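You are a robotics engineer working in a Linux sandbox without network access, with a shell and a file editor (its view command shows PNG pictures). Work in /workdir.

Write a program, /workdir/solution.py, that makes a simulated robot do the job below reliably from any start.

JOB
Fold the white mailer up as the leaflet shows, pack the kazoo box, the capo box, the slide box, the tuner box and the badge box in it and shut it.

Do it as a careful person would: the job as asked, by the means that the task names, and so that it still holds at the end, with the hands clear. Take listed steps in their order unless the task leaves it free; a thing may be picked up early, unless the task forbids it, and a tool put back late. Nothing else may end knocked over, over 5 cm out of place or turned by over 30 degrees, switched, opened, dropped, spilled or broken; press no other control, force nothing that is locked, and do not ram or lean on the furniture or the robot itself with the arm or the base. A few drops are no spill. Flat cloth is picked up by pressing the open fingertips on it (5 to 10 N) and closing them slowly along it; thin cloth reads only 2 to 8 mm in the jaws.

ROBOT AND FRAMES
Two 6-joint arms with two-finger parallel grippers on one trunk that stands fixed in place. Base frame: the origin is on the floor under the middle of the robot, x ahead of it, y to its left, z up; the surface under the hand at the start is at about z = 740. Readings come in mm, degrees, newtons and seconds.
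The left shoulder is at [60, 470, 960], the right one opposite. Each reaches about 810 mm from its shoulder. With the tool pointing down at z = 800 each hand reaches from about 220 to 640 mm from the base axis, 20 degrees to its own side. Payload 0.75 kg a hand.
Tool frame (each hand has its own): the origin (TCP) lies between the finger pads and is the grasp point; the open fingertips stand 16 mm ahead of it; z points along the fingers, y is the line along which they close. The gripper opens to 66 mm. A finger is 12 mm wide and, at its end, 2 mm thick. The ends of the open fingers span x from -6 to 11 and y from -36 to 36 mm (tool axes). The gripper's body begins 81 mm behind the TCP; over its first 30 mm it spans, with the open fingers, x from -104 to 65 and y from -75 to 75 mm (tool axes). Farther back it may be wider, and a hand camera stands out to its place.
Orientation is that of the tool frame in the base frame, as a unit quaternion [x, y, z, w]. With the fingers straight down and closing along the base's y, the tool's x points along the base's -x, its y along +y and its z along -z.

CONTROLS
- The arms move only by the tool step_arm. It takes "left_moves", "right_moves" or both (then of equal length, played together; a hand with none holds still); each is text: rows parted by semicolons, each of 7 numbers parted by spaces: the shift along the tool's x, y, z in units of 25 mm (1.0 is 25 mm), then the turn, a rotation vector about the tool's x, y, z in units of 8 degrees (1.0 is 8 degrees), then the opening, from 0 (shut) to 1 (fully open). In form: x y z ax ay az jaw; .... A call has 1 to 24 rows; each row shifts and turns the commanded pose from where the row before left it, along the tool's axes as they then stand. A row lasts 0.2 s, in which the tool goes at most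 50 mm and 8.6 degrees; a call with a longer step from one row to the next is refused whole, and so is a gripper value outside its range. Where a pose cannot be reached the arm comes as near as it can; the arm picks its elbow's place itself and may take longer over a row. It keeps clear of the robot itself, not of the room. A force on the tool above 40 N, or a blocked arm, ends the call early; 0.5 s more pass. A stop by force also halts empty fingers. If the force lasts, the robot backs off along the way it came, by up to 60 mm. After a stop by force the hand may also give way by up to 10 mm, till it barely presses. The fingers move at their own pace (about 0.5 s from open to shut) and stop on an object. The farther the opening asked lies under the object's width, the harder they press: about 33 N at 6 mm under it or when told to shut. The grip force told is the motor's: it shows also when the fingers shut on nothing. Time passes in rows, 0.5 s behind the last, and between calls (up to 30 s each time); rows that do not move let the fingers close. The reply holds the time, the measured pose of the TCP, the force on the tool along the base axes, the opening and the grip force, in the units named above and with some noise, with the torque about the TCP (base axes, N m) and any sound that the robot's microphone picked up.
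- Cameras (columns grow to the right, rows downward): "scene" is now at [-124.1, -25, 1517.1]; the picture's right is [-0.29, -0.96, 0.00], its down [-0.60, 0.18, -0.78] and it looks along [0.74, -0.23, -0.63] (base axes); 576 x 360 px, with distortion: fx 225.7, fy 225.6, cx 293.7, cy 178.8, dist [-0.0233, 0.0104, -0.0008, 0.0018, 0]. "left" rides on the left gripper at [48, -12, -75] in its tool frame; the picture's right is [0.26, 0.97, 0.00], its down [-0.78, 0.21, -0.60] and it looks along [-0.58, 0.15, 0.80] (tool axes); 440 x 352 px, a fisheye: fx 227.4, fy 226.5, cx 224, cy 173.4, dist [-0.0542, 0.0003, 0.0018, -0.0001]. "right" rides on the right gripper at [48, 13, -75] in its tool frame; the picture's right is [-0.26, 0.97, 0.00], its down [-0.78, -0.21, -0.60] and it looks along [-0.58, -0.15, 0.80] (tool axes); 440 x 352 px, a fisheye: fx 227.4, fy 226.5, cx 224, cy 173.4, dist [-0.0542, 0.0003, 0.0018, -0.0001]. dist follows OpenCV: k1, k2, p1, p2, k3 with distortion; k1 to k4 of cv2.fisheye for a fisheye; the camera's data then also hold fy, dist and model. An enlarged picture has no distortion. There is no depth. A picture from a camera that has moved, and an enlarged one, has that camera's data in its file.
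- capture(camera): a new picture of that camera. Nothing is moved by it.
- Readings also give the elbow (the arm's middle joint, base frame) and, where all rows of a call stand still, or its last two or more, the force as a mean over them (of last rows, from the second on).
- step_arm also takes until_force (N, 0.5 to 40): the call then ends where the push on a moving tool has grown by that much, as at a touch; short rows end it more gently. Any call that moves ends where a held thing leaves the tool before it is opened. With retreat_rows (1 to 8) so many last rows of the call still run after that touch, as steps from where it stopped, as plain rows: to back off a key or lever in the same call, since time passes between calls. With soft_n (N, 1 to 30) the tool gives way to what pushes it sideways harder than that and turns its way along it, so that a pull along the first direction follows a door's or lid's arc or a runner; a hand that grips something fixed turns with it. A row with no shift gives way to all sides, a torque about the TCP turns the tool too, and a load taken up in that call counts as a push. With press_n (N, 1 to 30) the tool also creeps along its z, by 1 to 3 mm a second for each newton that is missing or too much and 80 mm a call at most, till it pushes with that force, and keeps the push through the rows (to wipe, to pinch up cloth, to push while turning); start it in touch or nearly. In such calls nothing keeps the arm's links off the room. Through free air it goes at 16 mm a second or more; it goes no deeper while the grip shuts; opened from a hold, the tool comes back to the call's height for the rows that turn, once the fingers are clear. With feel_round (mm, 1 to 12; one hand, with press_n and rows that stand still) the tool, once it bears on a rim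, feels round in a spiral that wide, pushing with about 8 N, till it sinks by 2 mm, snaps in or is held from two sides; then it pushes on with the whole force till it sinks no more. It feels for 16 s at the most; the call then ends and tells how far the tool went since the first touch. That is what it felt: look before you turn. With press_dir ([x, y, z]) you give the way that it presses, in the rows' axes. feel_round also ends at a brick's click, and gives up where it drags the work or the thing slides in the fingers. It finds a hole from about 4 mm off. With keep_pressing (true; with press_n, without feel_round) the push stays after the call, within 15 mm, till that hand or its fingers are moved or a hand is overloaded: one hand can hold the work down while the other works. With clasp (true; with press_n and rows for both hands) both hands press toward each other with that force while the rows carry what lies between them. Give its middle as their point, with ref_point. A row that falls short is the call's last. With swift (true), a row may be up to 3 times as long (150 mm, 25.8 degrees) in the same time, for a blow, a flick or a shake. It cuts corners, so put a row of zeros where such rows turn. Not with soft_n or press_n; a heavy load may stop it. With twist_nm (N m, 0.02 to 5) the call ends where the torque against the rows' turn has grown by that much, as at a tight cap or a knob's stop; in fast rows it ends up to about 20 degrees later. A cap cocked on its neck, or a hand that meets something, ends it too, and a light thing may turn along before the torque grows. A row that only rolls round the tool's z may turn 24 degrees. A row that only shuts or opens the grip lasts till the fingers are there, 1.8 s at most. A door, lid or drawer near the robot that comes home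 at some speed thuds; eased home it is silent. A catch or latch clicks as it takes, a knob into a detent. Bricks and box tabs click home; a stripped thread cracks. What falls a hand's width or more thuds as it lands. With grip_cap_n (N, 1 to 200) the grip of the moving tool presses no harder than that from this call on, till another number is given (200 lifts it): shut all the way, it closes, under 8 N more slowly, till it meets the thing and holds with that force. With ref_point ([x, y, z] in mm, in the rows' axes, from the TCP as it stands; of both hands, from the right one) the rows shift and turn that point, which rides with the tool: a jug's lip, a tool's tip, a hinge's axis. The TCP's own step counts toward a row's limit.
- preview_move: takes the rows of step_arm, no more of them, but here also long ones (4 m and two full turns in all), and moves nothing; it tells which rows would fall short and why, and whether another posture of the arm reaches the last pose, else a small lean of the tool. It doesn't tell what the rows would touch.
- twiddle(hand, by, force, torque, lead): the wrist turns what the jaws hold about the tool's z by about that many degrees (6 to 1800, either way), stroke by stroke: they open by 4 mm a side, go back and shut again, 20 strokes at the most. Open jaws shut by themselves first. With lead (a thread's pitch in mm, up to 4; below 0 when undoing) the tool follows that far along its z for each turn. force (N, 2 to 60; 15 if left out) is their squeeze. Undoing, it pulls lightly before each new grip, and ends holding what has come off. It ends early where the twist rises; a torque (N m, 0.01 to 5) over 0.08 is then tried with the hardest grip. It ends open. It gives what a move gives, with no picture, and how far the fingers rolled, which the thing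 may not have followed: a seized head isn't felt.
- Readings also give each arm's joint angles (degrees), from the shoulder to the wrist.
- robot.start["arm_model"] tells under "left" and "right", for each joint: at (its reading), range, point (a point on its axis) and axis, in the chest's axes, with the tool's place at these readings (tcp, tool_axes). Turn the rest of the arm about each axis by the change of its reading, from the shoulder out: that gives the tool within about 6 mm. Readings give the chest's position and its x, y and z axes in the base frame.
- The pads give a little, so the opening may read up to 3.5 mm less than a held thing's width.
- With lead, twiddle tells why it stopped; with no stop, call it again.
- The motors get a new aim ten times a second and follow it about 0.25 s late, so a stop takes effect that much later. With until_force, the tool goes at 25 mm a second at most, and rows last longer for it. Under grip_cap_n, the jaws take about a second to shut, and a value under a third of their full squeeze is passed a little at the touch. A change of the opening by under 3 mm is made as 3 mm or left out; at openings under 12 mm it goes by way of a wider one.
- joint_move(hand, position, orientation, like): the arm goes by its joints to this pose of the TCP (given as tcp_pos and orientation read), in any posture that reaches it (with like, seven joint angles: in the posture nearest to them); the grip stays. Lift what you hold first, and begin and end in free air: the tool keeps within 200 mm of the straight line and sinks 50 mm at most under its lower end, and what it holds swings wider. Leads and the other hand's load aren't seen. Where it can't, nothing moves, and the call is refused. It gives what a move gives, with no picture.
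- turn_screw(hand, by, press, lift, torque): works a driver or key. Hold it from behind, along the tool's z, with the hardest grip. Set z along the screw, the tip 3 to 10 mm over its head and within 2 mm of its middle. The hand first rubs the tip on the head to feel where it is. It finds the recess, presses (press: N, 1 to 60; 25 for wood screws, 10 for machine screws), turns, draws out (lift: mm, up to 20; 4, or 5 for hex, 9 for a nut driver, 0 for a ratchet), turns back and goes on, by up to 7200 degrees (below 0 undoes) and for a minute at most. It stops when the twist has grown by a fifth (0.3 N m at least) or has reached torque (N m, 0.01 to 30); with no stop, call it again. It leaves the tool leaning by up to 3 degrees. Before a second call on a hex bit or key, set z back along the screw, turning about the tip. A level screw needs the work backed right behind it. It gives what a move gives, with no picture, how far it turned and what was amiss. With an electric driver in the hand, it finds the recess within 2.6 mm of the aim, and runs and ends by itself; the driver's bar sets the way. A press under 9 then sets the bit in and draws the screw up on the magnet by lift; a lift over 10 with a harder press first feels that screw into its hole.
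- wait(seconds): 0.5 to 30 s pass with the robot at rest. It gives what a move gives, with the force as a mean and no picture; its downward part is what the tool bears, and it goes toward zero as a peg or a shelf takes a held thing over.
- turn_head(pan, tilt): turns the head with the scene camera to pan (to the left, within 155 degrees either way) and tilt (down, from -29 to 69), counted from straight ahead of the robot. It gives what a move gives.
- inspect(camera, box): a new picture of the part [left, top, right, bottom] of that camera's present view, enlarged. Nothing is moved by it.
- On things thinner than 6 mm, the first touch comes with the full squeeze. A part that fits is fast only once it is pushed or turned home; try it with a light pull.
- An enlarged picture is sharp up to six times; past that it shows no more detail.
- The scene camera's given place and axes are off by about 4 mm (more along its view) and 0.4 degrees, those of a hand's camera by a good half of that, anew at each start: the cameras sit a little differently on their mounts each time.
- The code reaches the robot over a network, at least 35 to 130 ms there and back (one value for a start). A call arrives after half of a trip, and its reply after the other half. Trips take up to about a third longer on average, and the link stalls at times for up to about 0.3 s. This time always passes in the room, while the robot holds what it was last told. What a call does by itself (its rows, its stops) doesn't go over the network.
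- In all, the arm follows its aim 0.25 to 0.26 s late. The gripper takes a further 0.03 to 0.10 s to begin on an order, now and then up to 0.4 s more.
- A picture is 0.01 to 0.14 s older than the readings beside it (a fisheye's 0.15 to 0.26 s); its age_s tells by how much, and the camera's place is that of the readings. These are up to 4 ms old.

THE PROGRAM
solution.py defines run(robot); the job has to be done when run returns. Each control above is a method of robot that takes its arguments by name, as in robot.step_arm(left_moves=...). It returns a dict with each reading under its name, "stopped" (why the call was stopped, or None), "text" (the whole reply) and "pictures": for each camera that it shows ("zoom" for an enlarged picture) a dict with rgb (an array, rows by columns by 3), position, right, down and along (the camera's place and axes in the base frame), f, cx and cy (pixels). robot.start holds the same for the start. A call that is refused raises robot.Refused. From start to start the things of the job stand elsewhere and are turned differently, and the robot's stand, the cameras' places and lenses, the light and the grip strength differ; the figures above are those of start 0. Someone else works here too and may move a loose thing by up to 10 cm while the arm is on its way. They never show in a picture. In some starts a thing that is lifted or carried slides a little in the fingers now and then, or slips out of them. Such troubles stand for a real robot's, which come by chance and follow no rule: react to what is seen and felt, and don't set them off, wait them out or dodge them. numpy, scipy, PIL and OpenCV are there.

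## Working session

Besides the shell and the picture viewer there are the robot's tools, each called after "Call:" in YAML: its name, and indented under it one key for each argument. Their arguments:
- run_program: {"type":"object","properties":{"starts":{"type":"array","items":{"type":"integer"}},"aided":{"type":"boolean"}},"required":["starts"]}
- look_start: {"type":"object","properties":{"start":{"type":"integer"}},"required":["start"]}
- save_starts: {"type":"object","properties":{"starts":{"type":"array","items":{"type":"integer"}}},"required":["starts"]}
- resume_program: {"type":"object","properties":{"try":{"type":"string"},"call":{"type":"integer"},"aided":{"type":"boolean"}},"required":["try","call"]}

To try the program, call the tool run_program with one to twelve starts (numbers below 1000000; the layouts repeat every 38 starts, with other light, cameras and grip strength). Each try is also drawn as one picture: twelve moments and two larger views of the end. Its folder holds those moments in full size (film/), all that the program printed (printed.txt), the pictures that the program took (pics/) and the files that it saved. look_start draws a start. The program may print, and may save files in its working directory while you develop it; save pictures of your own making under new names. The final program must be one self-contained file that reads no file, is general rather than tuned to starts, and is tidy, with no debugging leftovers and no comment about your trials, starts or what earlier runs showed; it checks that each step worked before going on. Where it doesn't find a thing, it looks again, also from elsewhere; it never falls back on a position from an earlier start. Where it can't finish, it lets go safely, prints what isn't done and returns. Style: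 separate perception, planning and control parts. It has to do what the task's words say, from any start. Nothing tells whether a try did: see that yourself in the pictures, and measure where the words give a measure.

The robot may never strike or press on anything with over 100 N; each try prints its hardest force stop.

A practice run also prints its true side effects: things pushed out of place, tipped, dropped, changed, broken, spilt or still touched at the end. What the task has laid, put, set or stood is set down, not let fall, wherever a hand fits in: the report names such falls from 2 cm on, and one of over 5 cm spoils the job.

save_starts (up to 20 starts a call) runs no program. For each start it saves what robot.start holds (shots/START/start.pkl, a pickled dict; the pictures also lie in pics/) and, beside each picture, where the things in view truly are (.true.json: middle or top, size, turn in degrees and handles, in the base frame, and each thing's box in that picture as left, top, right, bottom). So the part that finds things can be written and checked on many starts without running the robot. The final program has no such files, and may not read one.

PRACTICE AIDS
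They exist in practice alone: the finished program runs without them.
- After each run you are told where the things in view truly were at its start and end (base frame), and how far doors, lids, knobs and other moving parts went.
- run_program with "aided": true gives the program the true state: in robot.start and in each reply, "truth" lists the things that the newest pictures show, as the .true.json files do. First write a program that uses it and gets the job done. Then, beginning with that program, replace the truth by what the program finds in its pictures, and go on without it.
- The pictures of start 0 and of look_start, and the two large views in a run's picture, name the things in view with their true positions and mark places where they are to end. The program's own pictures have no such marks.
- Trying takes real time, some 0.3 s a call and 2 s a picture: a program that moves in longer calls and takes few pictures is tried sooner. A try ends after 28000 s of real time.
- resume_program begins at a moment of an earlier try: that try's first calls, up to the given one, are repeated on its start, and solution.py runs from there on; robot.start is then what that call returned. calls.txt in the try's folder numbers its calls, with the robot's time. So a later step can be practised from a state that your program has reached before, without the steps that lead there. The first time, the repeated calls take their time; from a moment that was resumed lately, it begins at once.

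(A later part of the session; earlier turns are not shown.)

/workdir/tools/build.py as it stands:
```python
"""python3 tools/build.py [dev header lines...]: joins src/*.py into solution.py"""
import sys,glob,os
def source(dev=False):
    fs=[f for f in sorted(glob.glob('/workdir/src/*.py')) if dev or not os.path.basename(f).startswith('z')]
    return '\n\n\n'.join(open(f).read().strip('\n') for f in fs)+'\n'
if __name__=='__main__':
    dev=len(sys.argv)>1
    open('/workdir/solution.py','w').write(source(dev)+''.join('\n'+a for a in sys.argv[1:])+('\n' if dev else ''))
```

```bash
cd /workdir; sed -n 12,200p src/z_dev.py | cut -c1-220; cat tools/sh.py; awk 'NR>560' runs/114_start97/calls.txt | awk '{printf "%s:%s:%s ",$1,$2,substr($4,1,2)}' | cut -c1-4500
```

```text
        DEV['truth'][t['name']] = t; DEV['when'][t['name']] = DEV['n']
    if r.get('stopped') and 'left the tool' not in r['stopped'] or 'out of reach' in r.get('text', ''):
        say('STOP call', DEV['n'], (r.get('stopped') or [l for l in r['text'].split('\n') if 'out of reach' in l][0])[:110])
    if r.get('heard'): note('heard', DEV['n'], r['heard'])
    return r
Rig.call = _counted
def note(*a):
    with open('notes.txt', 'a') as f: print(*a, file=f)
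def say(*a):
    print(*a); note(*a)

def picklable():
    import sys, types
    m = types.ModuleType('<run_path>'); m.__dict__.update(globals()); sys.modules['<run_path>'] = m

def bend(m, name):
    if name == 'lid': return m.angles[name] + max(m.angles['back wall'] - 90, 0)
    return m.angles[name] + (m.angles['inner wall'] if name == 'wall top' else 0)
Mailer.bend = bend
def truth_name(n):
    n = n.replace('near', 'right').replace('far', 'left')
    return 'white mailer ' + {'right wall': 'right side', 'left wall': 'left side', 'flap': 'lid flap'}.get(n, n.replace('wing', 'lid wing'))
HINGES = [n for n in PANELS if n != 'base']
CEN = {n: np.r_[(np.min(PANELS[n].outline, 0) + np.max(PANELS[n].outline, 0)) / 2, 1.5] for n in HINGES}
def true_mailer(w, since):
    T = DEV['truth']; fresh = lambda n: DEV['when'].get(n, -1) > since
    for n in HINGES:
        if not fresh(truth_name(n)) and (n in w.doubt.former or truth_name(n) not in T):
            w.zoom([apply(w.mailer.pose @ folded(n, w.mailer.angles), CEN[n])], 0)
    A = {n: T.get(truth_name(n), {}).get('now', 0.) for n in HINGES}; m = T['white mailer']; place = np.array([*m['centre'][:2], m['yaw'] % 360])
    ns = [n for n in HINGES if fresh(truth_name(n)) and n not in ('inner wall',)]
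    if len(ns) > 2 and not m['tilt']:
        P = np.array([apply(folded(n, A), CEN[n])[:2] for n in ns] + [[0, 0]]); Q = np.array([T[truth_name(n)]['centre'][:2] for n in ns] + [place[:2]])
        p, q = P - P.mean(0), Q - Q.mean(0); y = atand((p[:, 0] * q[:, 1] - p[:, 1] * q[:, 0]).sum(), (p * q).sum())
        place[2] += np.clip(wrap(y - place[2]), -.5, .5)
    return Mailer(place, A), m['tilt'], [n for n in HINGES if not fresh(truth_name(n))]
SHORT = {n: ''.join(k[0] for k in n.split()) + ('g' if 'wing' in n else '') for n in HINGES}; SHORT['front wall'] = 'FW'; SHORT['flap'] = 'fl'
def brief(m, old=None):
    return '(%.0f,%.0f,%.1f) ' % tuple(m.place) + ' '.join('%s=%.0f' % (SHORT[n], a) for n, a in m.angles.items() if abs(a - (old.angles[n] if old else 0)) > 1.5)
_look = Workshop.look; _shots = Workshop.mailer_shots
def _logged_shots(w, *a, **k):
    s = _shots(w, *a, **k); DEV['shots'] = s; return s
Workshop.mailer_shots = _logged_shots
def arms_now(w): return {h: (a.kinematics, w.rig.joints(h), w.rig.opening(h)) for h, a in w.rig.arms.items()}
def dev_look(w):
    since = DEV['n']; e = dict(expected=copy.deepcopy(w.mailer), doubt=copy.deepcopy(w.doubt), corr=w.correction, arms=arms_now(w), white=w.white, latched=w.rig.clicks >= TABS)
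    doubt, lost, flag = w.doubt, None, False
    try: flag = _look(w)
    except Setback as s: lost = s
    e['seen'] = copy.deepcopy(w.mailer); after = w.doubt
    e['calls'] = [s.picture['call'] for s in DEV['shots']]; old = DEV.get('last'); msg = 'LOST ' if lost else '' if flag else 'unclear '
    if DEV['n'] - since > 2: msg += 'x%d ' % (DEV['n'] - since)
    if DEV['truth']:
        w.doubt = doubt; m, tilt, stale = true_mailer(w, since); w.doubt = after
        if DEV['offset'] is None: DEV['offset'] = lying(DEV['first']) @ inverse(lying(m.place)) if norm((DEV['first'] - m.place)[:2]) < 15 else np.eye(4)
        m.place = place_of(DEV['offset'] @ m.pose); e.update(truth=m, tilt=tilt, stale=stale, items={i.name: DEV['truth'].get(i.name) for i in ITEMS})
        d = {SHORT[n]: round(w.mailer.bend(n) - m.bend(n)) for n in HINGES if abs(w.mailer.bend(n) - m.bend(n)) > (9 if 'ear' in n else 4) and n not in stale and n != 'inner wall' and not (n == 'wall top' and 'inner wall
        dp = w.mailer.place - m.place
        if d or norm(dp[:2]) > 2.5 or abs(dp[2]) > 1: msg += 'ERR %s %s' % (dp, d)
        if DEV['use_truth']: w.mailer = copy.deepcopy(m)
        msg += ' tilt %d' % tilt if tilt else ''
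    note('  look', e['calls'][0], brief(e.get('truth', w.mailer), old), msg); DEV['last'] = copy.deepcopy(e.get('truth', w.mailer))
    with open('looks.pkl', 'ab') as f: pickle.dump(e, f)
    if lost: raise lost
    return flag
Workshop.look = dev_look
_hand = Workshop.look_from_hand
def dev_hand(w, name, former):
    e = dict(name=name, former=former, expected=copy.deepcopy(w.mailer), arm=copy.deepcopy(w.rig.arms[RIGHT]), reply={k: v for k, v in w.rig.reply.items() if k not in ('pictures', 'truth')}, call=DEV['n'] + 1)
    _hand(w, name, former); e['truth'] = DEV['last']
    note('  hand', e['call'], name, '%.0f -> %.0f' % (e['expected'].angles[name], w.mailer.angles[name]), 'true %.0f' % DEV['last'].angles[name] if DEV['truth'] else '')
    with open('hands.pkl', 'ab') as f: pickle.dump(e, f)
Workshop.look_from_hand = dev_hand
_locate = Packer.locate; _find = BoxFinder.find
def dev_find(f, known):
    r = _find(f, known); DEV['finds'].append(dict(call=f.shot.picture['call'], pose=f.shot.pose, merit=r[1], box=r[0])); return r
BoxFinder.find = dev_find
def dev_locate(w, item, hand=None):
    e = dict(item=item.name, expected=copy.deepcopy(w.boxes.get(item.name)), mailer=copy.deepcopy(w.mailer), corr=w.correction, since=DEV['n'], boxes=copy.deepcopy(w.boxes), arms=arms_now(w), hand=hand, white=w.white, wh
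    msg, lost, DEV['finds'] = '', None, []
    try: e['seen'] = copy.deepcopy(_locate(w, item, hand))
    except Setback as s: lost = s
    e['until'] = DEV['n']; e['finds'] = DEV['finds']; t = DEV['truth'].get(item.name)
    if t:
        lo, hi = t['foot_top_z']; size = np.array(item.size, float)
        if abs(hi - lo - size[1]) < abs(hi - lo - size[2]) - 1 and t['tilt'] > 45: size = size[[0, 2, 1]]
        b = Box(item, (DEV['offset'] if DEV['offset'] is not None else np.eye(4)) @ lying([*t['centre'][:2], t['yaw']], lo), size); e['truth'] = b
        if 'seen' in e: msg = 'err %.1f %s' % (b.distance_from(e['seen']), (e['seen'].pose - b.pose)[:3, 3]) + ' stale' * (DEV['when'][item.name] <= e['since'])
        msg += ' tilt %d' % t['tilt'] if t['tilt'] else ''
    b = w.boxes.get(item.name); note('  box', e['since'] + 1, item.name, hand or '', 'LOST' if lost else np.r_[place_of(b.pose), b.pose[2, 3]].round(), ' '.join('%.2f' % f['merit'] for f in e['finds']), msg)
    with open('boxes.pkl', 'ab') as f: pickle.dump(e, f)
    if lost: raise lost
    return b
Packer.locate = dev_locate
_unmoved = Packer.last_look
def dev_unmoved(w, box, hand):
    DEV['finds'] = []
    try: return _unmoved(w, box, hand)
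    finally:
        f = DEV['finds'][0]; note('  low', f['call'], '%.2f' % f['merit'], f['box'] and ('%.1f' % f['box'].distance_from(box), (f['box'].pose - box.pose)[:3, 3]))
Packer.last_look = dev_unmoved
_pick = Packer.pick_up
def dev_pick(w, box, t):
    note('  pick', box.item.name, t.hand, 'lean %.0f' % np.degrees(np.arccos(-t.grasp[2, 2])), 'to', place_of(t.goal), 'tray' if t.into_tray else 'relay'); _pick(w, box, t)
Packer.pick_up = dev_pick
_slide = Packer.slide_box
def dev_slide(w, box, t):
    note('  pick', box.item.name, t.hand, 'lean S%.0f' % np.degrees(np.arccos(-t.grasp[2, 2])), 'to', place_of(t.goal), 'slide'); _slide(w, box, t)
Packer.slide_box = dev_slide
_around = Workshop.look_around
def dev_around(w):
    _around(w); DEV['first'] = w.mailer.place.copy()
Workshop.look_around = dev_around

def logged(cls, name):
    f = getattr(cls, name)
    def g(w, *a, **k):
        n = DEV['n']; r = f(w, *a, **k); return r
    def h(w, *a, **k):
        note(name, *[x for x in a if isinstance(x, str)], *[x.place for x in a if isinstance(x, Move)], '@%d' % DEV['n'], 't=%.0f' % w.rig.reply['t']); return f(w, *a, **k)
    setattr(cls, name, h)
for _n in ('move_mailer', 'fold', 'fold_ear', 'roll_front_wall', 'tuck_in', 'latch', 'raise_back_wall', 'pack_next', 'lift_lid', 'close_lid', 'tuck_flap', 'press_lid', 'reopen_lid', 'let_go'): logged(Job, _n)
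_touch = Rig.touch_down
def dev_touch(rig, h, f, at):
    n = DEV['n']; r = _touch(rig, h, f, at); note('  touch rise %.1f push %.0f reads %.0f in %d' % (*r, rig.reply[h + '_contact_force'][2], DEV['n'] - n)); return r
Rig.touch_down = dev_touch
_level = Folding.level
def dev_level(w, *a):
    r = _level(w, *a); note('  level', r); return r
Folding.level = dev_level
_cal = Workshop.calibrate
def dev_cal(w, h):
    c = _cal(w, h); note('calibrated', h, c, w.rig.arms[h].kinematics.offsets, '@%d' % DEV['n'], DEV['cal'], w.rig.arms[h].camera_white); return c
_sound = ArmCalibration.is_sound
def dev_sound(c):
    DEV['cal'] = '%d views %.2f px' % (len(c.views), np.median(np.abs(c.residuals(c.x))) if c.views else 0); return _sound(c)
ArmCalibration.is_sound = dev_sound
Workshop.calibrate = dev_cal

_take = Job.take_step
def dev_take(w, steps):
    state = {k: v for k, v in w.__dict__.items() if k not in ('rig', 'room', 'planner', 'survey', 'scene')}
    if not os.path.exists('fixed.pkl'): pickle.dump((w.survey, w.scene), open('fixed.pkl', 'wb'))
    with open('ck.pkl', 'ab') as f: pickle.dump((DEV['n'], state, w.rig.arms, w.rig.clicks, {k: DEV.get(k) for k in ('truth', 'when', 'offset', 'first')}), f)
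    if DEV['stop'] and steps[0] == DEV['stop']: raise GiveUp('dev stop')
    try: _take(w, steps)
    except Setback as e: note('SETBACK', e); raise
Job.take_step = dev_take
def unpickle_all(path):
    out = []
    with open(path, 'rb') as f:
        while f.peek(1): out.append(pickle.load(f))
    return out
def resumed(*pairs):
    def prepare(w):
        when = lambda folder, call: [float(l.split()[1]) for l in open(f'/workdir/runs/{folder}/calls.txt') if l.split()[0] == str(call)][0]
        folder, call = min(zip(pairs[::2], pairs[1::2]), key=lambda p: abs(when(*p) - w.rig.reply['t'])); note('resumed', folder, call)
        n, state, arms, clicks, dev = [c for c in unpickle_all(f'/workdir/runs/{folder}/ck.pkl') if c[0] == call][-1]
        w.__dict__.update(state); w.rig.arms = arms; w.rig.clicks = clicks; DEV.update(dev); DEV['n'] = n
        w.survey, w.scene = pickle.load(open(f'/workdir/runs/{folder}/fixed.pkl', 'rb'))
    Job.prepare = prepare; Job.draw_back = lambda w: None
_run = run
def run(robot):
    picklable(); t = time.process_time()
    try: _run(robot)
    except Exception: say(traceback.format_exc()[-900:])
    note('end', DEV['n'], 'cpu %.0f' % (time.process_time() - t))
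"""sh.py RUN call call ...: montage of the pictures taken at (or first after) these calls"""
from S import *
D=glob.glob(f'/workdir/runs/{sys.argv[1]}*')[0]+'/'; m=picmap(D); ims=[]
for c in sys.argv[2:]:
    k=min(k for k in m if k>=int(c)); im=cv2.resize(cv2.imread(m[k]),(576,360)); cv2.putText(im,str(k),(5,20),0,.6,(0,255,255),2); ims.append(im)
n=2 if len(ims)<=4 else 3
while len(ims)%n: ims.append(ims[0]*0)
im=np.vstack([np.hstack(ims[i:i+n]) for i in range(0,len(ims),n)])
cv2.imwrite('/workdir/view/a.png',im if n==2 else cv2.resize(im,None,fx=.85,fy=.85,interpolation=cv2.INTER_AREA))
561:970.4:st 562:972.2:st 563:972.3:in 564:972.4:in 565:978.3:st 566:980.5:st 567:980.6:in 568:980.7:in 569:983.0:st 570:983.8:st 571:984.6:st 572:985.8:st 573:986.6:st 574:987.4:st 575:988.2:st 576:989.2:st 577:990.0:st 578:990.8:st 579:991.7:st 580:992.6:st 581:993.4:st 582:994.4:st 583:995.2:st 584:996.0:st 585:996.9:st 586:998.9:st 587:1004.1:st 588:1007.7:st 589:1010.1:st 590:1010.3:in 591:1010.4:in 592:1015.8:st 593:1015.9:in 594:1016.0:in 595:1021.2:st 596:1021.3:in 597:1021.4:in 598:1023.6:st 599:1024.4:st 600:1025.2:st 601:1026.4:st 602:1027.2:st 603:1028.0:st 604:1028.9:st 605:1029.7:st 606:1030.5:st 607:1031.3:st 608:1032.2:st 609:1033.0:st 610:1033.8:st 611:1034.6:st 612:1035.4:st 613:1036.2:st 614:1037.0:st 615:1039.1:st 616:1044.3:st 617:1047.9:st 618:1050.5:st 619:1050.6:in 620:1050.7:in 621:1056.2:st 622:1056.3:in 623:1056.5:in 624:1062.8:st 625:1064.4:st 626:1064.5:in 627:1064.6:in 628:1066.0:st 629:1067.5:st 630:1069.5:st 631:1072.3:st 632:1073.1:st 633:1073.9:st 634:1075.7:st 635:1077.5:st 636:1077.6:in 637:1077.7:in 638:1080.6:st 639:1080.7:in 640:1080.8:in 641:1083.0:st 642:1084.0:st 643:1084.9:st 644:1086.1:st 645:1086.9:st 646:1087.7:st 647:1088.5:st 648:1089.3:st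 649:1090.1:st 650:1090.9:st 651:1091.7:st 652:1092.5:st 653:1093.3:st 654:1094.1:st 655:1095.0:st 656:1095.8:st 657:1097.8:st 658:1103.0:st 659:1106.8:st 660:1109.2:st 661:1109.3:in 662:1109.4:in 663:1114.7:st 664:1114.8:in 665:1114.9:in 666:1120.1:st 667:1120.2:in 668:1120.3:in 669:1122.5:st 670:1123.3:st 671:1124.1:st 672:1125.3:st 673:1126.1:st 674:1126.9:st 675:1127.8:st 676:1128.6:st 677:1129.4:st 678:1130.2:st 679:1131.0:st 680:1131.8:st 681:1132.6:st 682:1133.4:st 683:1134.2:st 684:1135.0:st 685:1135.8:st 686:1137.8:st 687:1143.0:st 688:1146.7:st 689:1149.1:st 690:1149.2:in 691:1149.3:in 692:1154.5:st 693:1154.7:in 694:1154.8:in 695:1161.2:st 696:1162.8:st 697:1162.9:in 698:1163.0:in 699:1164.4:st 700:1165.2:st 701:1166.0:st 702:1167.4:st 703:1169.4:st 704:1174.2:st 705:1175.7:st 706:1177.5:st 707:1177.6:in 708:1177.7:in 709:1180.8:st 710:1180.8:in 711:1181.0:in 712:1183.2:st 713:1184.2:st 714:1185.0:st 715:1186.2:st 716:1187.1:st 717:1187.9:st 718:1188.7:st 719:1189.5:st 720:1190.3:st 721:1191.2:st 722:1192.0:st 723:1192.9:st 724:1193.7:st 725:1194.5:st 726:1195.3:st 727:1196.1:st 728:1196.9:st 729:1197.7:st 730:1199.7:st 731:1205.0:st 732:1208.6:st 733:1211.0:st 734:1211.1:in 735:1211.2:in 736:1215.0:st 737:1215.1:in 738:1215.2:in 739:1218.3:st 740:1218.4:in 741:1218.5:in 742:1220.9:st 743:1221.7:st 744:1222.5:st 745:1223.8:st 746:1224.5:st 747:1225.4:st 748:1226.2:st 749:1227.0:st 750:1227.8:st 751:1228.6:st 752:1229.4:st 753:1230.2:st 754:1231.0:st 755:1231.8:st 756:1232.7:st 757:1233.5:st 758:1234.4:st 759:1236.4:st 760:1241.8:st 761:1245.6:st 762:1248.0:st 763:1248.1:in 764:1248.2:in 765:1252.0:st 766:1252.1:in 767:1252.2:in 768:1258.0:st 769:1258.1:in 770:1258.2:in 771:1259.6:st 772:1260.4:st 773:1261.2:st 774:1262.7:st 775:1264.7:st 776:1267.5:st 777:1269.1:st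 778:1270.9:st 779:1271.0:in 780:1271.1:in 781:1274.1:st 782:1274.2:in 783:1274.4:in 784:1276.5:st 785:1277.4:st 786:1278.2:st 787:1279.4:st 788:1280.2:st 789:1281.0:st 790:1281.8:st 791:1282.6:st 792:1283.4:st 793:1284.2:st 794:1285.0:st 795:1285.8:st 796:1286.8:st 797:1287.6:st 798:1288.4:st 799:1289.2:st 800:1290.2:st 801:1291.0:st 802:1293.0:st 803:1298.2:st 804:1301.8:st 805:1304.2:st 806:1304.3:in 807:1304.4:in 808:1307.9:st 809:1308.0:in 810:1308.0:in 811:1311.0:st 812:1311.3:in 813:1311.4:in 814:1313.6:st 815:1314.4:st 816:1315.2:st 817:1316.4:st 818:1317.3:st 819:1318.1:st 820:1318.9:st 821:1319.7:st 822:1320.5:st 823:1321.3:st 824:1322.3:st 825:1323.1:st 826:1323.9:st 827:1324.7:st 828:1325.5:st 829:1326.3:st 830:1327.2:st 831:1328.1:st 832:1330.6:st 833:1335.9:st 834:1339.5:st 835:1341.9:st 836:1342.0:in 837:1342.1:in 838:1345.5:st 
```

```bash
cd /workdir/tools; export OMP_NUM_THREADS=1 PYTHONPATH=$PYTHONPATH:.; python3 sh.py 114_start97 564 568 591 620 661 734; grep -n "CREASES" -B12 -A10 ../src/a_geometry.py ../src/c_mailer.py ../src/e*.py | grep -i "crease" | head -20
```

```text
../src/e3_stations.py:19:CREASES = {crease.panel: crease for crease in (
../src/e3_stations.py-20-    [Crease(f'{side} wall', SIDE_LENGTH, 83, 172, 12.5) for side in SIDES]
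../src/e3_stations.py-21-    + [Crease(f'{side} wing', WING_LENGTH, 86, 172, 7.5) for side in SIDES]
../src/e3_stations.py-22-    + [Crease('flap', FLAP_LENGTH, 66, 140, 11)])}
../src/e3_stations.py-23-EAR_FOLDED, EAR_SQUARE, BACK_WALL_CREASED, LID_STUCK = 60, 86, 18, 70
../src/e3_stations.py:69:    crease, now = CREASES[name], angles[name]
../src/e3_stations.py-70-    stages = [now] + [angle for angle in (30, 55, 74) if now + 5 < angle < crease.enough + 4]
../src/e3_stations.py-71-    fingers = grid([-crease.length - 8 if now < Straddle.FLAT else 0, 40], (-10, 10), [0])
../src/e3_stations.py-73-    return Task([[Straddle(crease, angle) for angle in stages]], footing)
../src/e3_stations.py:77:    if step in CREASES:
```

View /workdir/view/a.png

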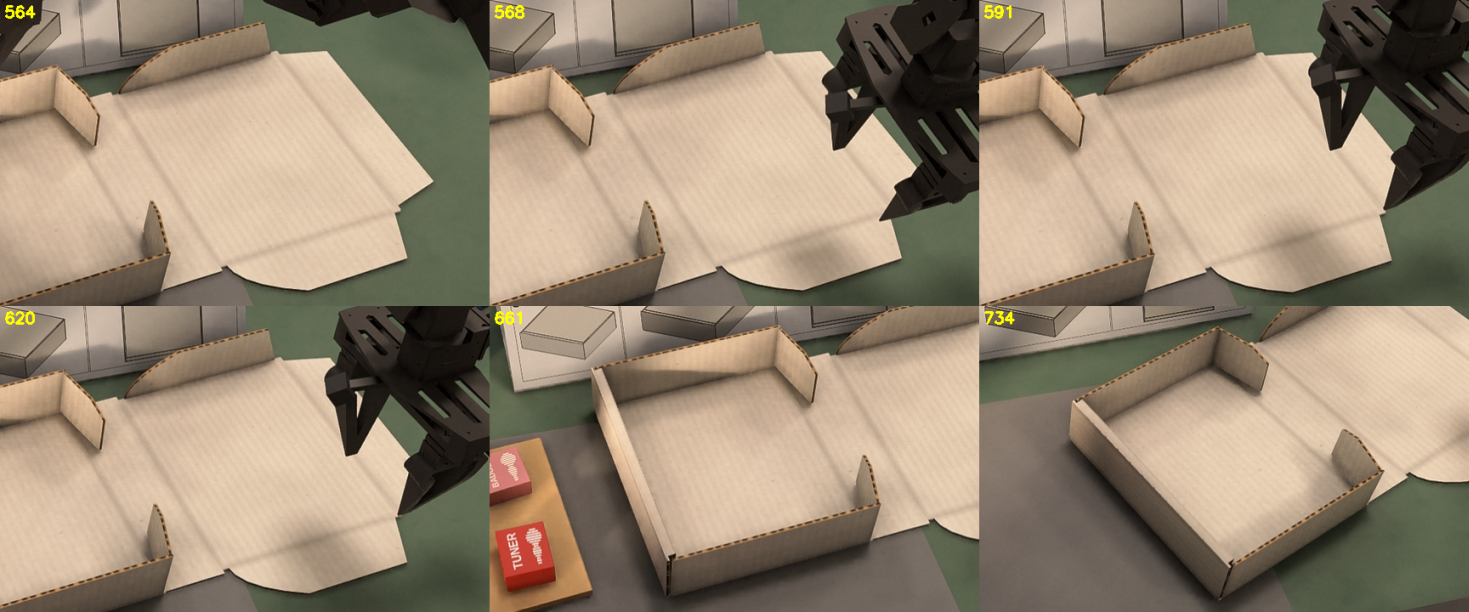

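```bash
cd /workdir; cat src/zz_exp.py | cut -c1-200 | head -60; sed -n 1,110p src/e3_stations.py
```

```text
def trace(method, hinge, rows=24, truth=()):
    """log the right hand's state after every step_arm inside a method"""
    f = getattr(Job, method)
    def g(w, *a, **k):
        call = Rig.call; Rig.ROWS_PER_CALL = rows
        def c(rig, name, **kw):
            r = call(rig, name, **kw)
            if name == 'step_arm':
                F = w.mailer.pose @ hinge_frame(hinge or a[0]); P = inverse(F) @ rig.pose(RIGHT); d = rig.opening(RIGHT)
                t = sorted([apply(P, fingertip(s, d))[[0, 2]] for s in (1, -1)], key=lambda p: -p[0]); x = ''
                if truth and t[0][1] < 45:
                    call(rig, 'capture', camera='right'); T = DEV['truth']; x = ' '.join('%.0f' % T[truth_name(n)]['now'] for n in truth) + ' tilt %.0f' % T['white mailer']['tilt']
                if t[0][1] < 45: note('    %d lean %.1f in %s out %s d %.1f g %.0f F %s %s' % (DEV['n'], atand(-P[0, 2], -P[2, 2]), t[0], t[1], d, r['right_finger_force'], np.round(F[:3, :3].T @ r['ri
            return r
        Rig.call = c
        try: return f(w, *a, **k)
        finally: Rig.call = call; Rig.ROWS_PER_CALL = 24
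    setattr(Job, method, g)
def only(rounds):
    Job.MOST_ROUNDS = rounds
def film(method, names, skip=0, rows=24):
    """a scene zoom and the true angles after every longer step_arm inside a method"""
    f = getattr(Job, method)
    def g(w, *a, **k):
        call = Rig.call; n = [0]; Rig.ROWS_PER_CALL = rows
        def c(rig, name, **kw):
            r = call(rig, name, **kw)
            if name == 'step_arm' and max(str(v).count(';') for v in kw.values()) > 0:
                n[0] += 1
                if n[0] > skip:
                    Rig.call = call; w.zoom(apply(w.mailer.pose, grid((-130, 130), (-150, 200), (0, 200))), 0); Rig.call = c; T = DEV['truth']; m = T['white mailer']
                    I = inverse(w.mailer.pose)
                    note('   ', DEV['n'], 'at', np.round(m['centre'][:2]), 'yaw %.0f tilt %.0f' % (m['yaw'] % 360, m['tilt']), ' '.join('%s=%.0f' % (SHORT[n], T[truth_name(n)]['now']) for n in names i
                         *['%s %s F%s' % (h[0], np.round(apply(I @ rig.pose(h), TIP)), np.round(I[:3, :3] @ r[h + '_contact_force'])) for h in SIDE])
            return r
        Rig.call = c
        try: return f(w, *a, **k)
        finally: Rig.call = call; Rig.ROWS_PER_CALL = 24
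    setattr(Job, method, g)
def spoil_closing():
    f = Job.tuck_flap; n = [0]
    def g(w, push, tuck):
        n[0] += 1
        if n[0] == 1: raise Setback('dev')
        if n[0] > 2: return f(w, push, tuck)
        w.rig.line(LEFT, tuck.point(-150, 50), tuck.point(-150, 112)); w.rig.line(RIGHT, push.astride(72), push.astride(86), step=2.5); w.rig.line(LEFT, tuck.point(-105, 112))
    Job.tuck_flap = g
def watch(method, hinge, names, at=(0, -90, 30), rows=24, hands=(RIGHT,), top=62):
    """after every step_arm inside a method: a close scene zoom, true angles, fingertips in the true hinge frame"""
    f = getattr(Job, method)
    def g(w, *a, **k):
        call = Rig.call; Rig.ROWS_PER_CALL = rows
        def c(rig, name, **kw):
            r = call(rig, name, **kw)
            if name == 'step_arm' and any(h + '_moves' in kw for h in hands) and min(rig.pose(h)[2, 3] for h in hands) < TABLE + 130:
                Rig.call = call; w.zoom([apply(w.mailer.pose, at)], 0); Rig.call = c; T = DEV['truth']; m = T['white mailer']
                F = DEV['offset'] @ lying([*m['centre'][:2], m['yaw']]) @ hinge_frame(hinge); s = ''
                for h in hands:
                    P = inverse(F) @ rig.pose(h); d = rig.opening(h); t = sorted([apply(P, fingertip(s, d)) for s in (1, -1)], key=lambda p: -p[0])
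                    s += ' in %.0f,%.0f out %.0f,%.0f l%.0f d%.0f g%.0f F%.0f,%.0f' % (*t[0][[0, 2]], *t[1][[0, 2]], atand(-P[0, 2], -P[2, 2]), d, r[h + '_finger_force'], *(F[:3, :3].T @ r[h + '_conta
# ======================================================================================================
# Planning: where the mailer has to lie for each step
# ======================================================================================================

@dataclass
class Crease:
    """How a panel is folded by straddling its hinge."""
    panel: str
    length: float
    enough: float           # rest angle to reach
    overbend: float         # angle to which it is pushed for that
    squeeze: float          # N on the edge while lifting

    def gain(self, angle):
        """By how much a stroke raises the rest angle."""
        return np.interp(angle, [0, 20, 45, self.enough + 5], [13, 16, 20, 2])


CREASES = {crease.panel: crease for crease in (
    [Crease(f'{side} wall', SIDE_LENGTH, 83, 172, 12.5) for side in SIDES]
    + [Crease(f'{side} wing', WING_LENGTH, 86, 172, 7.5) for side in SIDES]
    + [Crease('flap', FLAP_LENGTH, 66, 140, 11)])}
EAR_FOLDED, EAR_SQUARE, BACK_WALL_CREASED, LID_STUCK = 60, 86, 18, 70
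SLIDES = (0, 45, 90)
FOOTING = np.array([(-85, -75, 0), (85, -75, 0), (-60, 110, 0), (60, 110, 0.0)])


def roll_strokes(angles, slide):
    roll = FrontRoll(angles['front wall'], angles['wall top'] + angles['inner wall'], slide)
    angle = 89 if angles['front wall'] > 30 else min(angles['near wall'] - 2, 86)
    grip = WallGrip('near', 55, angle, [np.eye(4), roll.moved(1, 0), roll.moved(0, 1)], 92)
    grip.variants = [(1, 25)]
    return [grip, roll, TuckIn(roll)]


@dataclass
class Task:
    """What a step asks of the mailer's place."""
    ways: list              # alternatives, each a list of strokes
    footing: np.ndarray = field(default_factory=lambda: FOOTING)    # points that need the table under them

    def way_merits(self, arms, room, places):
        poses = lying(places)
        return np.array([np.min([stroke.merits(arms, room, poses).max(1) for stroke in way], 0) - 0.5 * i
                         for i, way in enumerate(self.ways)])

    def leeway(self, arms, room, places, angles):
        """The leeway of hands and card at each place."""
        footing = room.inset(apply(lying(places), self.footing)).min(1) / 2
        leeway = np.minimum(card_leeway(room, places, angles), footing)
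        hopeful = leeway > -5
        leeway[~hopeful] = -50
        if hopeful.any():
            leeway[hopeful] = np.minimum(leeway[hopeful], self.way_merits(arms, room, places[hopeful]).max(0))
        return leeway


def apart(places, place):
    """Millimetres between places of the mailer, a degree counting for three."""
    return norm((places - place) * [1, 1, 3])


def card_leeway(room, places, angles):
    rims = shell(angles, rims_only=True)
    return in_batches(lambda some: room.clearance(apply(lying(some), rims)).min(1), places) / 2


def folding_task(name, angles):
    crease, now = CREASES[name], angles[name]
    stages = [now] + [angle for angle in (30, 55, 74) if now + 5 < angle < crease.enough + 4]
    fingers = grid([-crease.length - 8 if now < Straddle.FLAT else 0, 40], (-10, 10), [0])
    footing = np.vstack([FOOTING, apply(hinge_frame(name), fingers)])
    return Task([[Straddle(crease, angle) for angle in stages]], footing)


def task_for(step, angles):
    if step in CREASES:
        return folding_task(step, angles)
    if step.endswith('ear'):
        return Task([[EarRoll(*step.split()[:2], angles)]])
    if step == 'front wall':
        return Task([roll_strokes(angles, slide) for slide in SLIDES])
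    if step == 'latch':
        return Task([[TopPress()]])
    if step == 'back wall':
        return Task([[Clamp(), LidLift(angles)] + [EarFlatten(side, 70) for side in SIDES]])
    if step == 'packing':
        return Task([[Packing()]])
    return Task([[FlapTuck()] + [LidPush()] * int(angles['lid'] < LID_STUCK)])


LATCHED = {'front wall': 90, 'wall top': 80, 'inner wall': 100, 'near wall': 89, 'far wall': 89,
           'near front ear': 90, 'far front ear': 90}
# The steps in their order, with the angles at which each leaves the card.
AGENDA = {
    'near wall': {'near wall': 86}, 'far wall': {'far wall': 86},
    'far front ear': {'far front ear': 75}, 'far back ear': {'far back ear': 75},
    'near front ear': {'near front ear': 75}, 'near back ear': {'near back ear': 75},
    'front wall': {**LATCHED, 'wall top': 72, 'inner wall': 108},
    'latch': LATCHED,
    'far wing': {'far wing': 90}, 'near wing': {'near wing': 90}, 'flap': {'flap': 70},
    'back wall': {'back wall': 30, 'flap': 66, 'near back ear': 90, 'far back ear': 90},
    'packing': {},
    'lid': {'back wall': 89, 'lid': 92, 'flap': 88}}
LID_PARTS = ('far wing', 'near wing', 'flap')
# Steps of one stage may be taken in any order.
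STAGE = {step: stage for step in AGENDA for stage in ('near wall', 'far wall', 'ear', 'wing') if step.endswith(stage)}
STAGE['far wall'] = 'near wall'
```

```bash
cd /workdir; python3 tools/build.py "trace('fold', None)" "DEV['stop']='back wall'"; tail -3 solution.py
```

```text
trace('fold', None)
DEV['stop']='back wall'
```

Call:
run_program:
  starts: [97,81]
  aided: true

```text
start 97: the program ran to its end; ended at 1342 s after 790 calls; force stops 0; side effects: none; picture: runs/115_start97/film.png
truly, at the start (base frame, mm): white mailer middle [374.0, -350.0, 741.0], turned 154.0 degrees; kazoo box middle [401.0, 201.0, 760.0], turned 9.0 degrees; white mailer inside top [373.0, -352.0, 743.0], turned 154.0 degrees; capo box middle [408.0, 129.0, 759.0], turned 2.0 degrees; slide box middle [415.0, 56.0, 761.0], turned 11.0 degrees; tuner box middle [379.0, -25.0, 760.0], turned 3.0 degrees; badge box middle [467.0, -16.0, 758.0], turned 10.0 degrees; white mailer wall top middle [438.0, -217.0, 741.0], turned to -0.0 degrees (shut 90.0, open 0.0); white mailer front wall middle [425.0, -244.0, 741.0], turned to -0.0 degrees (shut 90.0, open 0.0); white mailer inner wall middle [451.0, -190.0, 741.0], turned to -0.0 degrees (shut 90.0, open 0.0); white mailer right front ear middle [305.0, -186.0, 741.0], turned to -0.0 degrees (shut 90.0, open 0.0); white mailer left front ear middle [545.0, -302.0, 741.0], turned to -0.0 degrees (shut 90.0, open 0.0); mailer leaflet middle [670.0, -249.0, 873.0], turned -88.0 degrees; order board middle [412.0, 84.0, 744.0], turned 6.0 degrees; white mailer right side middle [254.0, -292.0, 741.0], turned to 0.0 degrees (shut 90.0, open 0.0); white mailer left side middle [494.0, -408.0, 741.0],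 turned to 0.0 degrees (shut 90.0, open 0.0)
truly, at the end (base frame, mm): white mailer middle [360.0, -296.0, 742.0], turned -170.0 degrees; kazoo box middle [401.0, 201.0, 760.0], turned 9.0 degrees; white mailer inside top [360.0, -297.0, 743.0], turned -170.0 degrees; capo box middle [408.0, 129.0, 759.0], turned 2.0 degrees; slide box middle [415.0, 56.0, 761.0], turned 11.0 degrees; tuner box middle [379.0, -25.0, 760.0], turned 3.0 degrees; badge box middle [467.0, -16.0, 758.0], turned 10.0 degrees; white mailer right lid wing middle [301.0, -545.0, 762.0], turned to 89.7 degrees (shut 90.0, open 0.0); white mailer right back ear middle [299.0, -404.0, 769.0], turned to 74.0 degrees (shut 90.0, open 0.0); white mailer lid flap middle [417.0, -613.0, 763.0], turned to 75.9 degrees (shut 90.0, open 0.0); white mailer lid middle [401.0, -523.0, 741.0], turned to 0.0 degrees (shut 90.0, open 0.0); white mailer back wall middle [381.0, -412.0, 742.0], turned to -0.0 degrees (shut 90.0, open 0.0); white mailer left lid wing middle [502.0, -509.0, 762.0], turned to 89.7 degrees (shut 90.0, open 0.0); white mailer right side middle [255.0, -314.0, 768.0], turned to 88.7 degrees (shut 90.0, open 0.0); white mailer left back ear middle [455.0, -376.0, 769.0], turned to 74.3 degrees (shut 90.0, open 0.0); white mailer wall top middle [344.0, -208.0, 795.0], turned to 80.3 degrees (shut 90.0, open 0.0)
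truly, parts that move: white mailer wall top turns from 90 (shut) to 0 (open) degrees: -0 at the start, -0.1 to 97.4 on the way, 80.3 at the end; white mailer front wall turns from 90 (shut) to 0 (open) degrees: -0 at the start, -0 to 90.7 on the way, 89.5 at the end; white mailer inner wall turns from 90 (shut) to 0 (open) degrees: -0 at the start, -0 to 109.2 on the way, 99 at the end; white mailer right front ear turns from 90 (shut) to 0 (open) degrees: -0 at the start, -28.6 to 137.5 on the way, 89.6 at the end; white mailer left front ear turns from 90 (shut) to 0 (open) degrees: -0 at the start, -14.6 to 119.5 on the way, 89.6 at the end; white mailer right side turns from 90 (shut) to 0 (open) degrees: 0 at the start, 0 to 149.1 on the way, 88.7 at the end; white mailer left side turns from 90 (shut) to 0 (open) degrees: 0 at the start, 0 to 143.5 on the way, 88.7 at the end; white mailer right back ear turns from 90 (shut) to 0 (open) degrees: 0 at the start, -28.8 to 133.7 on the way, 74 at the end
Setback: the far wall stands at 82 degrees only.
Setback: the near wing stands at 5 degrees only.
Setback: the far wing stands at 2 degrees only.
Stopping: dev stop. Not done: back wall, packing the kazoo box and the capo box and the slide box and the tuner box and the badge box, lid.

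start 81: the program ran to its end; ended at 1197 s after 687 calls; force stops 0; side effects: none; picture: runs/115_start81/film.png
truly, at the start (base frame, mm): white mailer middle [451.0, -189.0, 741.0], turned -174.0 degrees; kazoo box middle [492.0, 127.0, 760.0], turned -170.0 degrees; white mailer inside top [451.0, -191.0, 743.0], turned -174.0 degrees; capo box middle [484.0, 199.0, 759.0], turned -177.0 degrees; slide box middle [475.0, 272.0, 761.0], turned -168.0 degrees; tuner box middle [510.0, 353.0, 760.0], turned -176.0 degrees; badge box middle [423.0, 343.0, 758.0], turned -169.0 degrees; white mailer right front ear middle [307.0, -85.0, 741.0], turned to -0.0 degrees (shut 90.0, open 0.0); white mailer front wall middle [439.0, -71.0, 741.0], turned to -0.0 degrees (shut 90.0, open 0.0); white mailer wall top middle [436.0, -42.0, 741.0], turned to -0.0 degrees (shut 90.0, open 0.0); white mailer inner wall middle [433.0, -12.0, 741.0], turned to -0.0 degrees (shut 90.0, open 0.0); white mailer right side middle [318.0, -202.0, 741.0], turned to 0.0 degrees (shut 90.0, open 0.0); order board middle [479.0, 244.0, 744.0], turned -173.0 degrees; white mailer left front ear middle [572.0, -59.0, 741.0], turned to -0.0 degrees (shut 90.0, open 0.0); white mailer right back ear middle [330.0, -319.0, 741.0], turned to 0.0 degrees (shut 90.0, open 0.0); white mailer left side middle [583.0, -176.0, 741.0], turned to 0.0 degrees (shut 90.0, open 0.0)
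truly, at the end (base frame, mm): white mailer middle [411.0, -192.0, 742.0], turned -173.0 degrees; kazoo box middle [492.0, 127.0, 760.0], turned -170.0 degrees; white mailer inside top [411.0, -193.0, 743.0], turned -173.0 degrees; capo box middle [484.0, 199.0, 759.0], turned -177.0 degrees; slide box middle [475.0, 272.0, 761.0], turned -168.0 degrees; tuner box middle [510.0, 353.0, 760.0], turned -176.0 degrees; badge box middle [423.0, 343.0, 758.0], turned -169.0 degrees; white mailer right lid wing middle [341.0, -438.0, 762.0], turned to 91.4 degrees (shut 90.0, open 0.0); white mailer lid flap middle [453.0, -512.0, 763.0], turned to 75.0 degrees (shut 90.0, open 0.0); white mailer lid middle [441.0, -421.0, 741.0], turned to 0.0 degrees (shut 90.0, open 0.0); white mailer right back ear middle [345.0, -297.0, 769.0], turned to 74.6 degrees (shut 90.0, open 0.0); white mailer left lid wing middle [544.0, -411.0, 762.0], turned to 86.6 degrees (shut 90.0, open 0.0); white mailer back wall middle [426.0, -309.0, 742.0], turned to -0.0 degrees (shut 90.0, open 0.0); white mailer right side middle [305.0, -206.0, 768.0], turned to 88.7 degrees (shut 90.0, open 0.0); white mailer left back ear middle [502.0, -277.0, 769.0], turned to 73.0 degrees (shut 90.0, open 0.0)
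truly, parts that move: white mailer right front ear turns from 90 (shut) to 0 (open) degrees: -0 at the start, -26.3 to 131.8 on the way, 89.6 at the end; white mailer front wall turns from 90 (shut) to 0 (open) degrees: -0 at the start, -0 to 90.7 on the way, 89.5 at the end; white mailer wall top turns from 90 (shut) to 0 (open) degrees: -0 at the start, -0.1 to 97.3 on the way, 80.1 at the end; white mailer inner wall turns from 90 (shut) to 0 (open) degrees: -0 at the start, -0.1 to 108.8 on the way, 99 at the end; white mailer right side turns from 90 (shut) to 0 (open) degrees: 0 at the start, 0 to 148 on the way, 88.7 at the end; white mailer left front ear turns from 90 (shut) to 0 (open) degrees: -0 at the start, -12.2 to 117.9 on the way, 89.6 at the end; white mailer right back ear turns from 90 (shut) to 0 (open) degrees: 0 at the start, -26.5 to 128.1 on the way, 74.6 at the end; white mailer left side turns from 90 (shut) to 0 (open) degrees: 0 at the start, 0 to 141.8 on the way, 88.7 at the end
Stopping: dev stop. Not done: back wall, packing the kazoo box and the capo box and the slide box and the tuner box and the badge box, lid.
```

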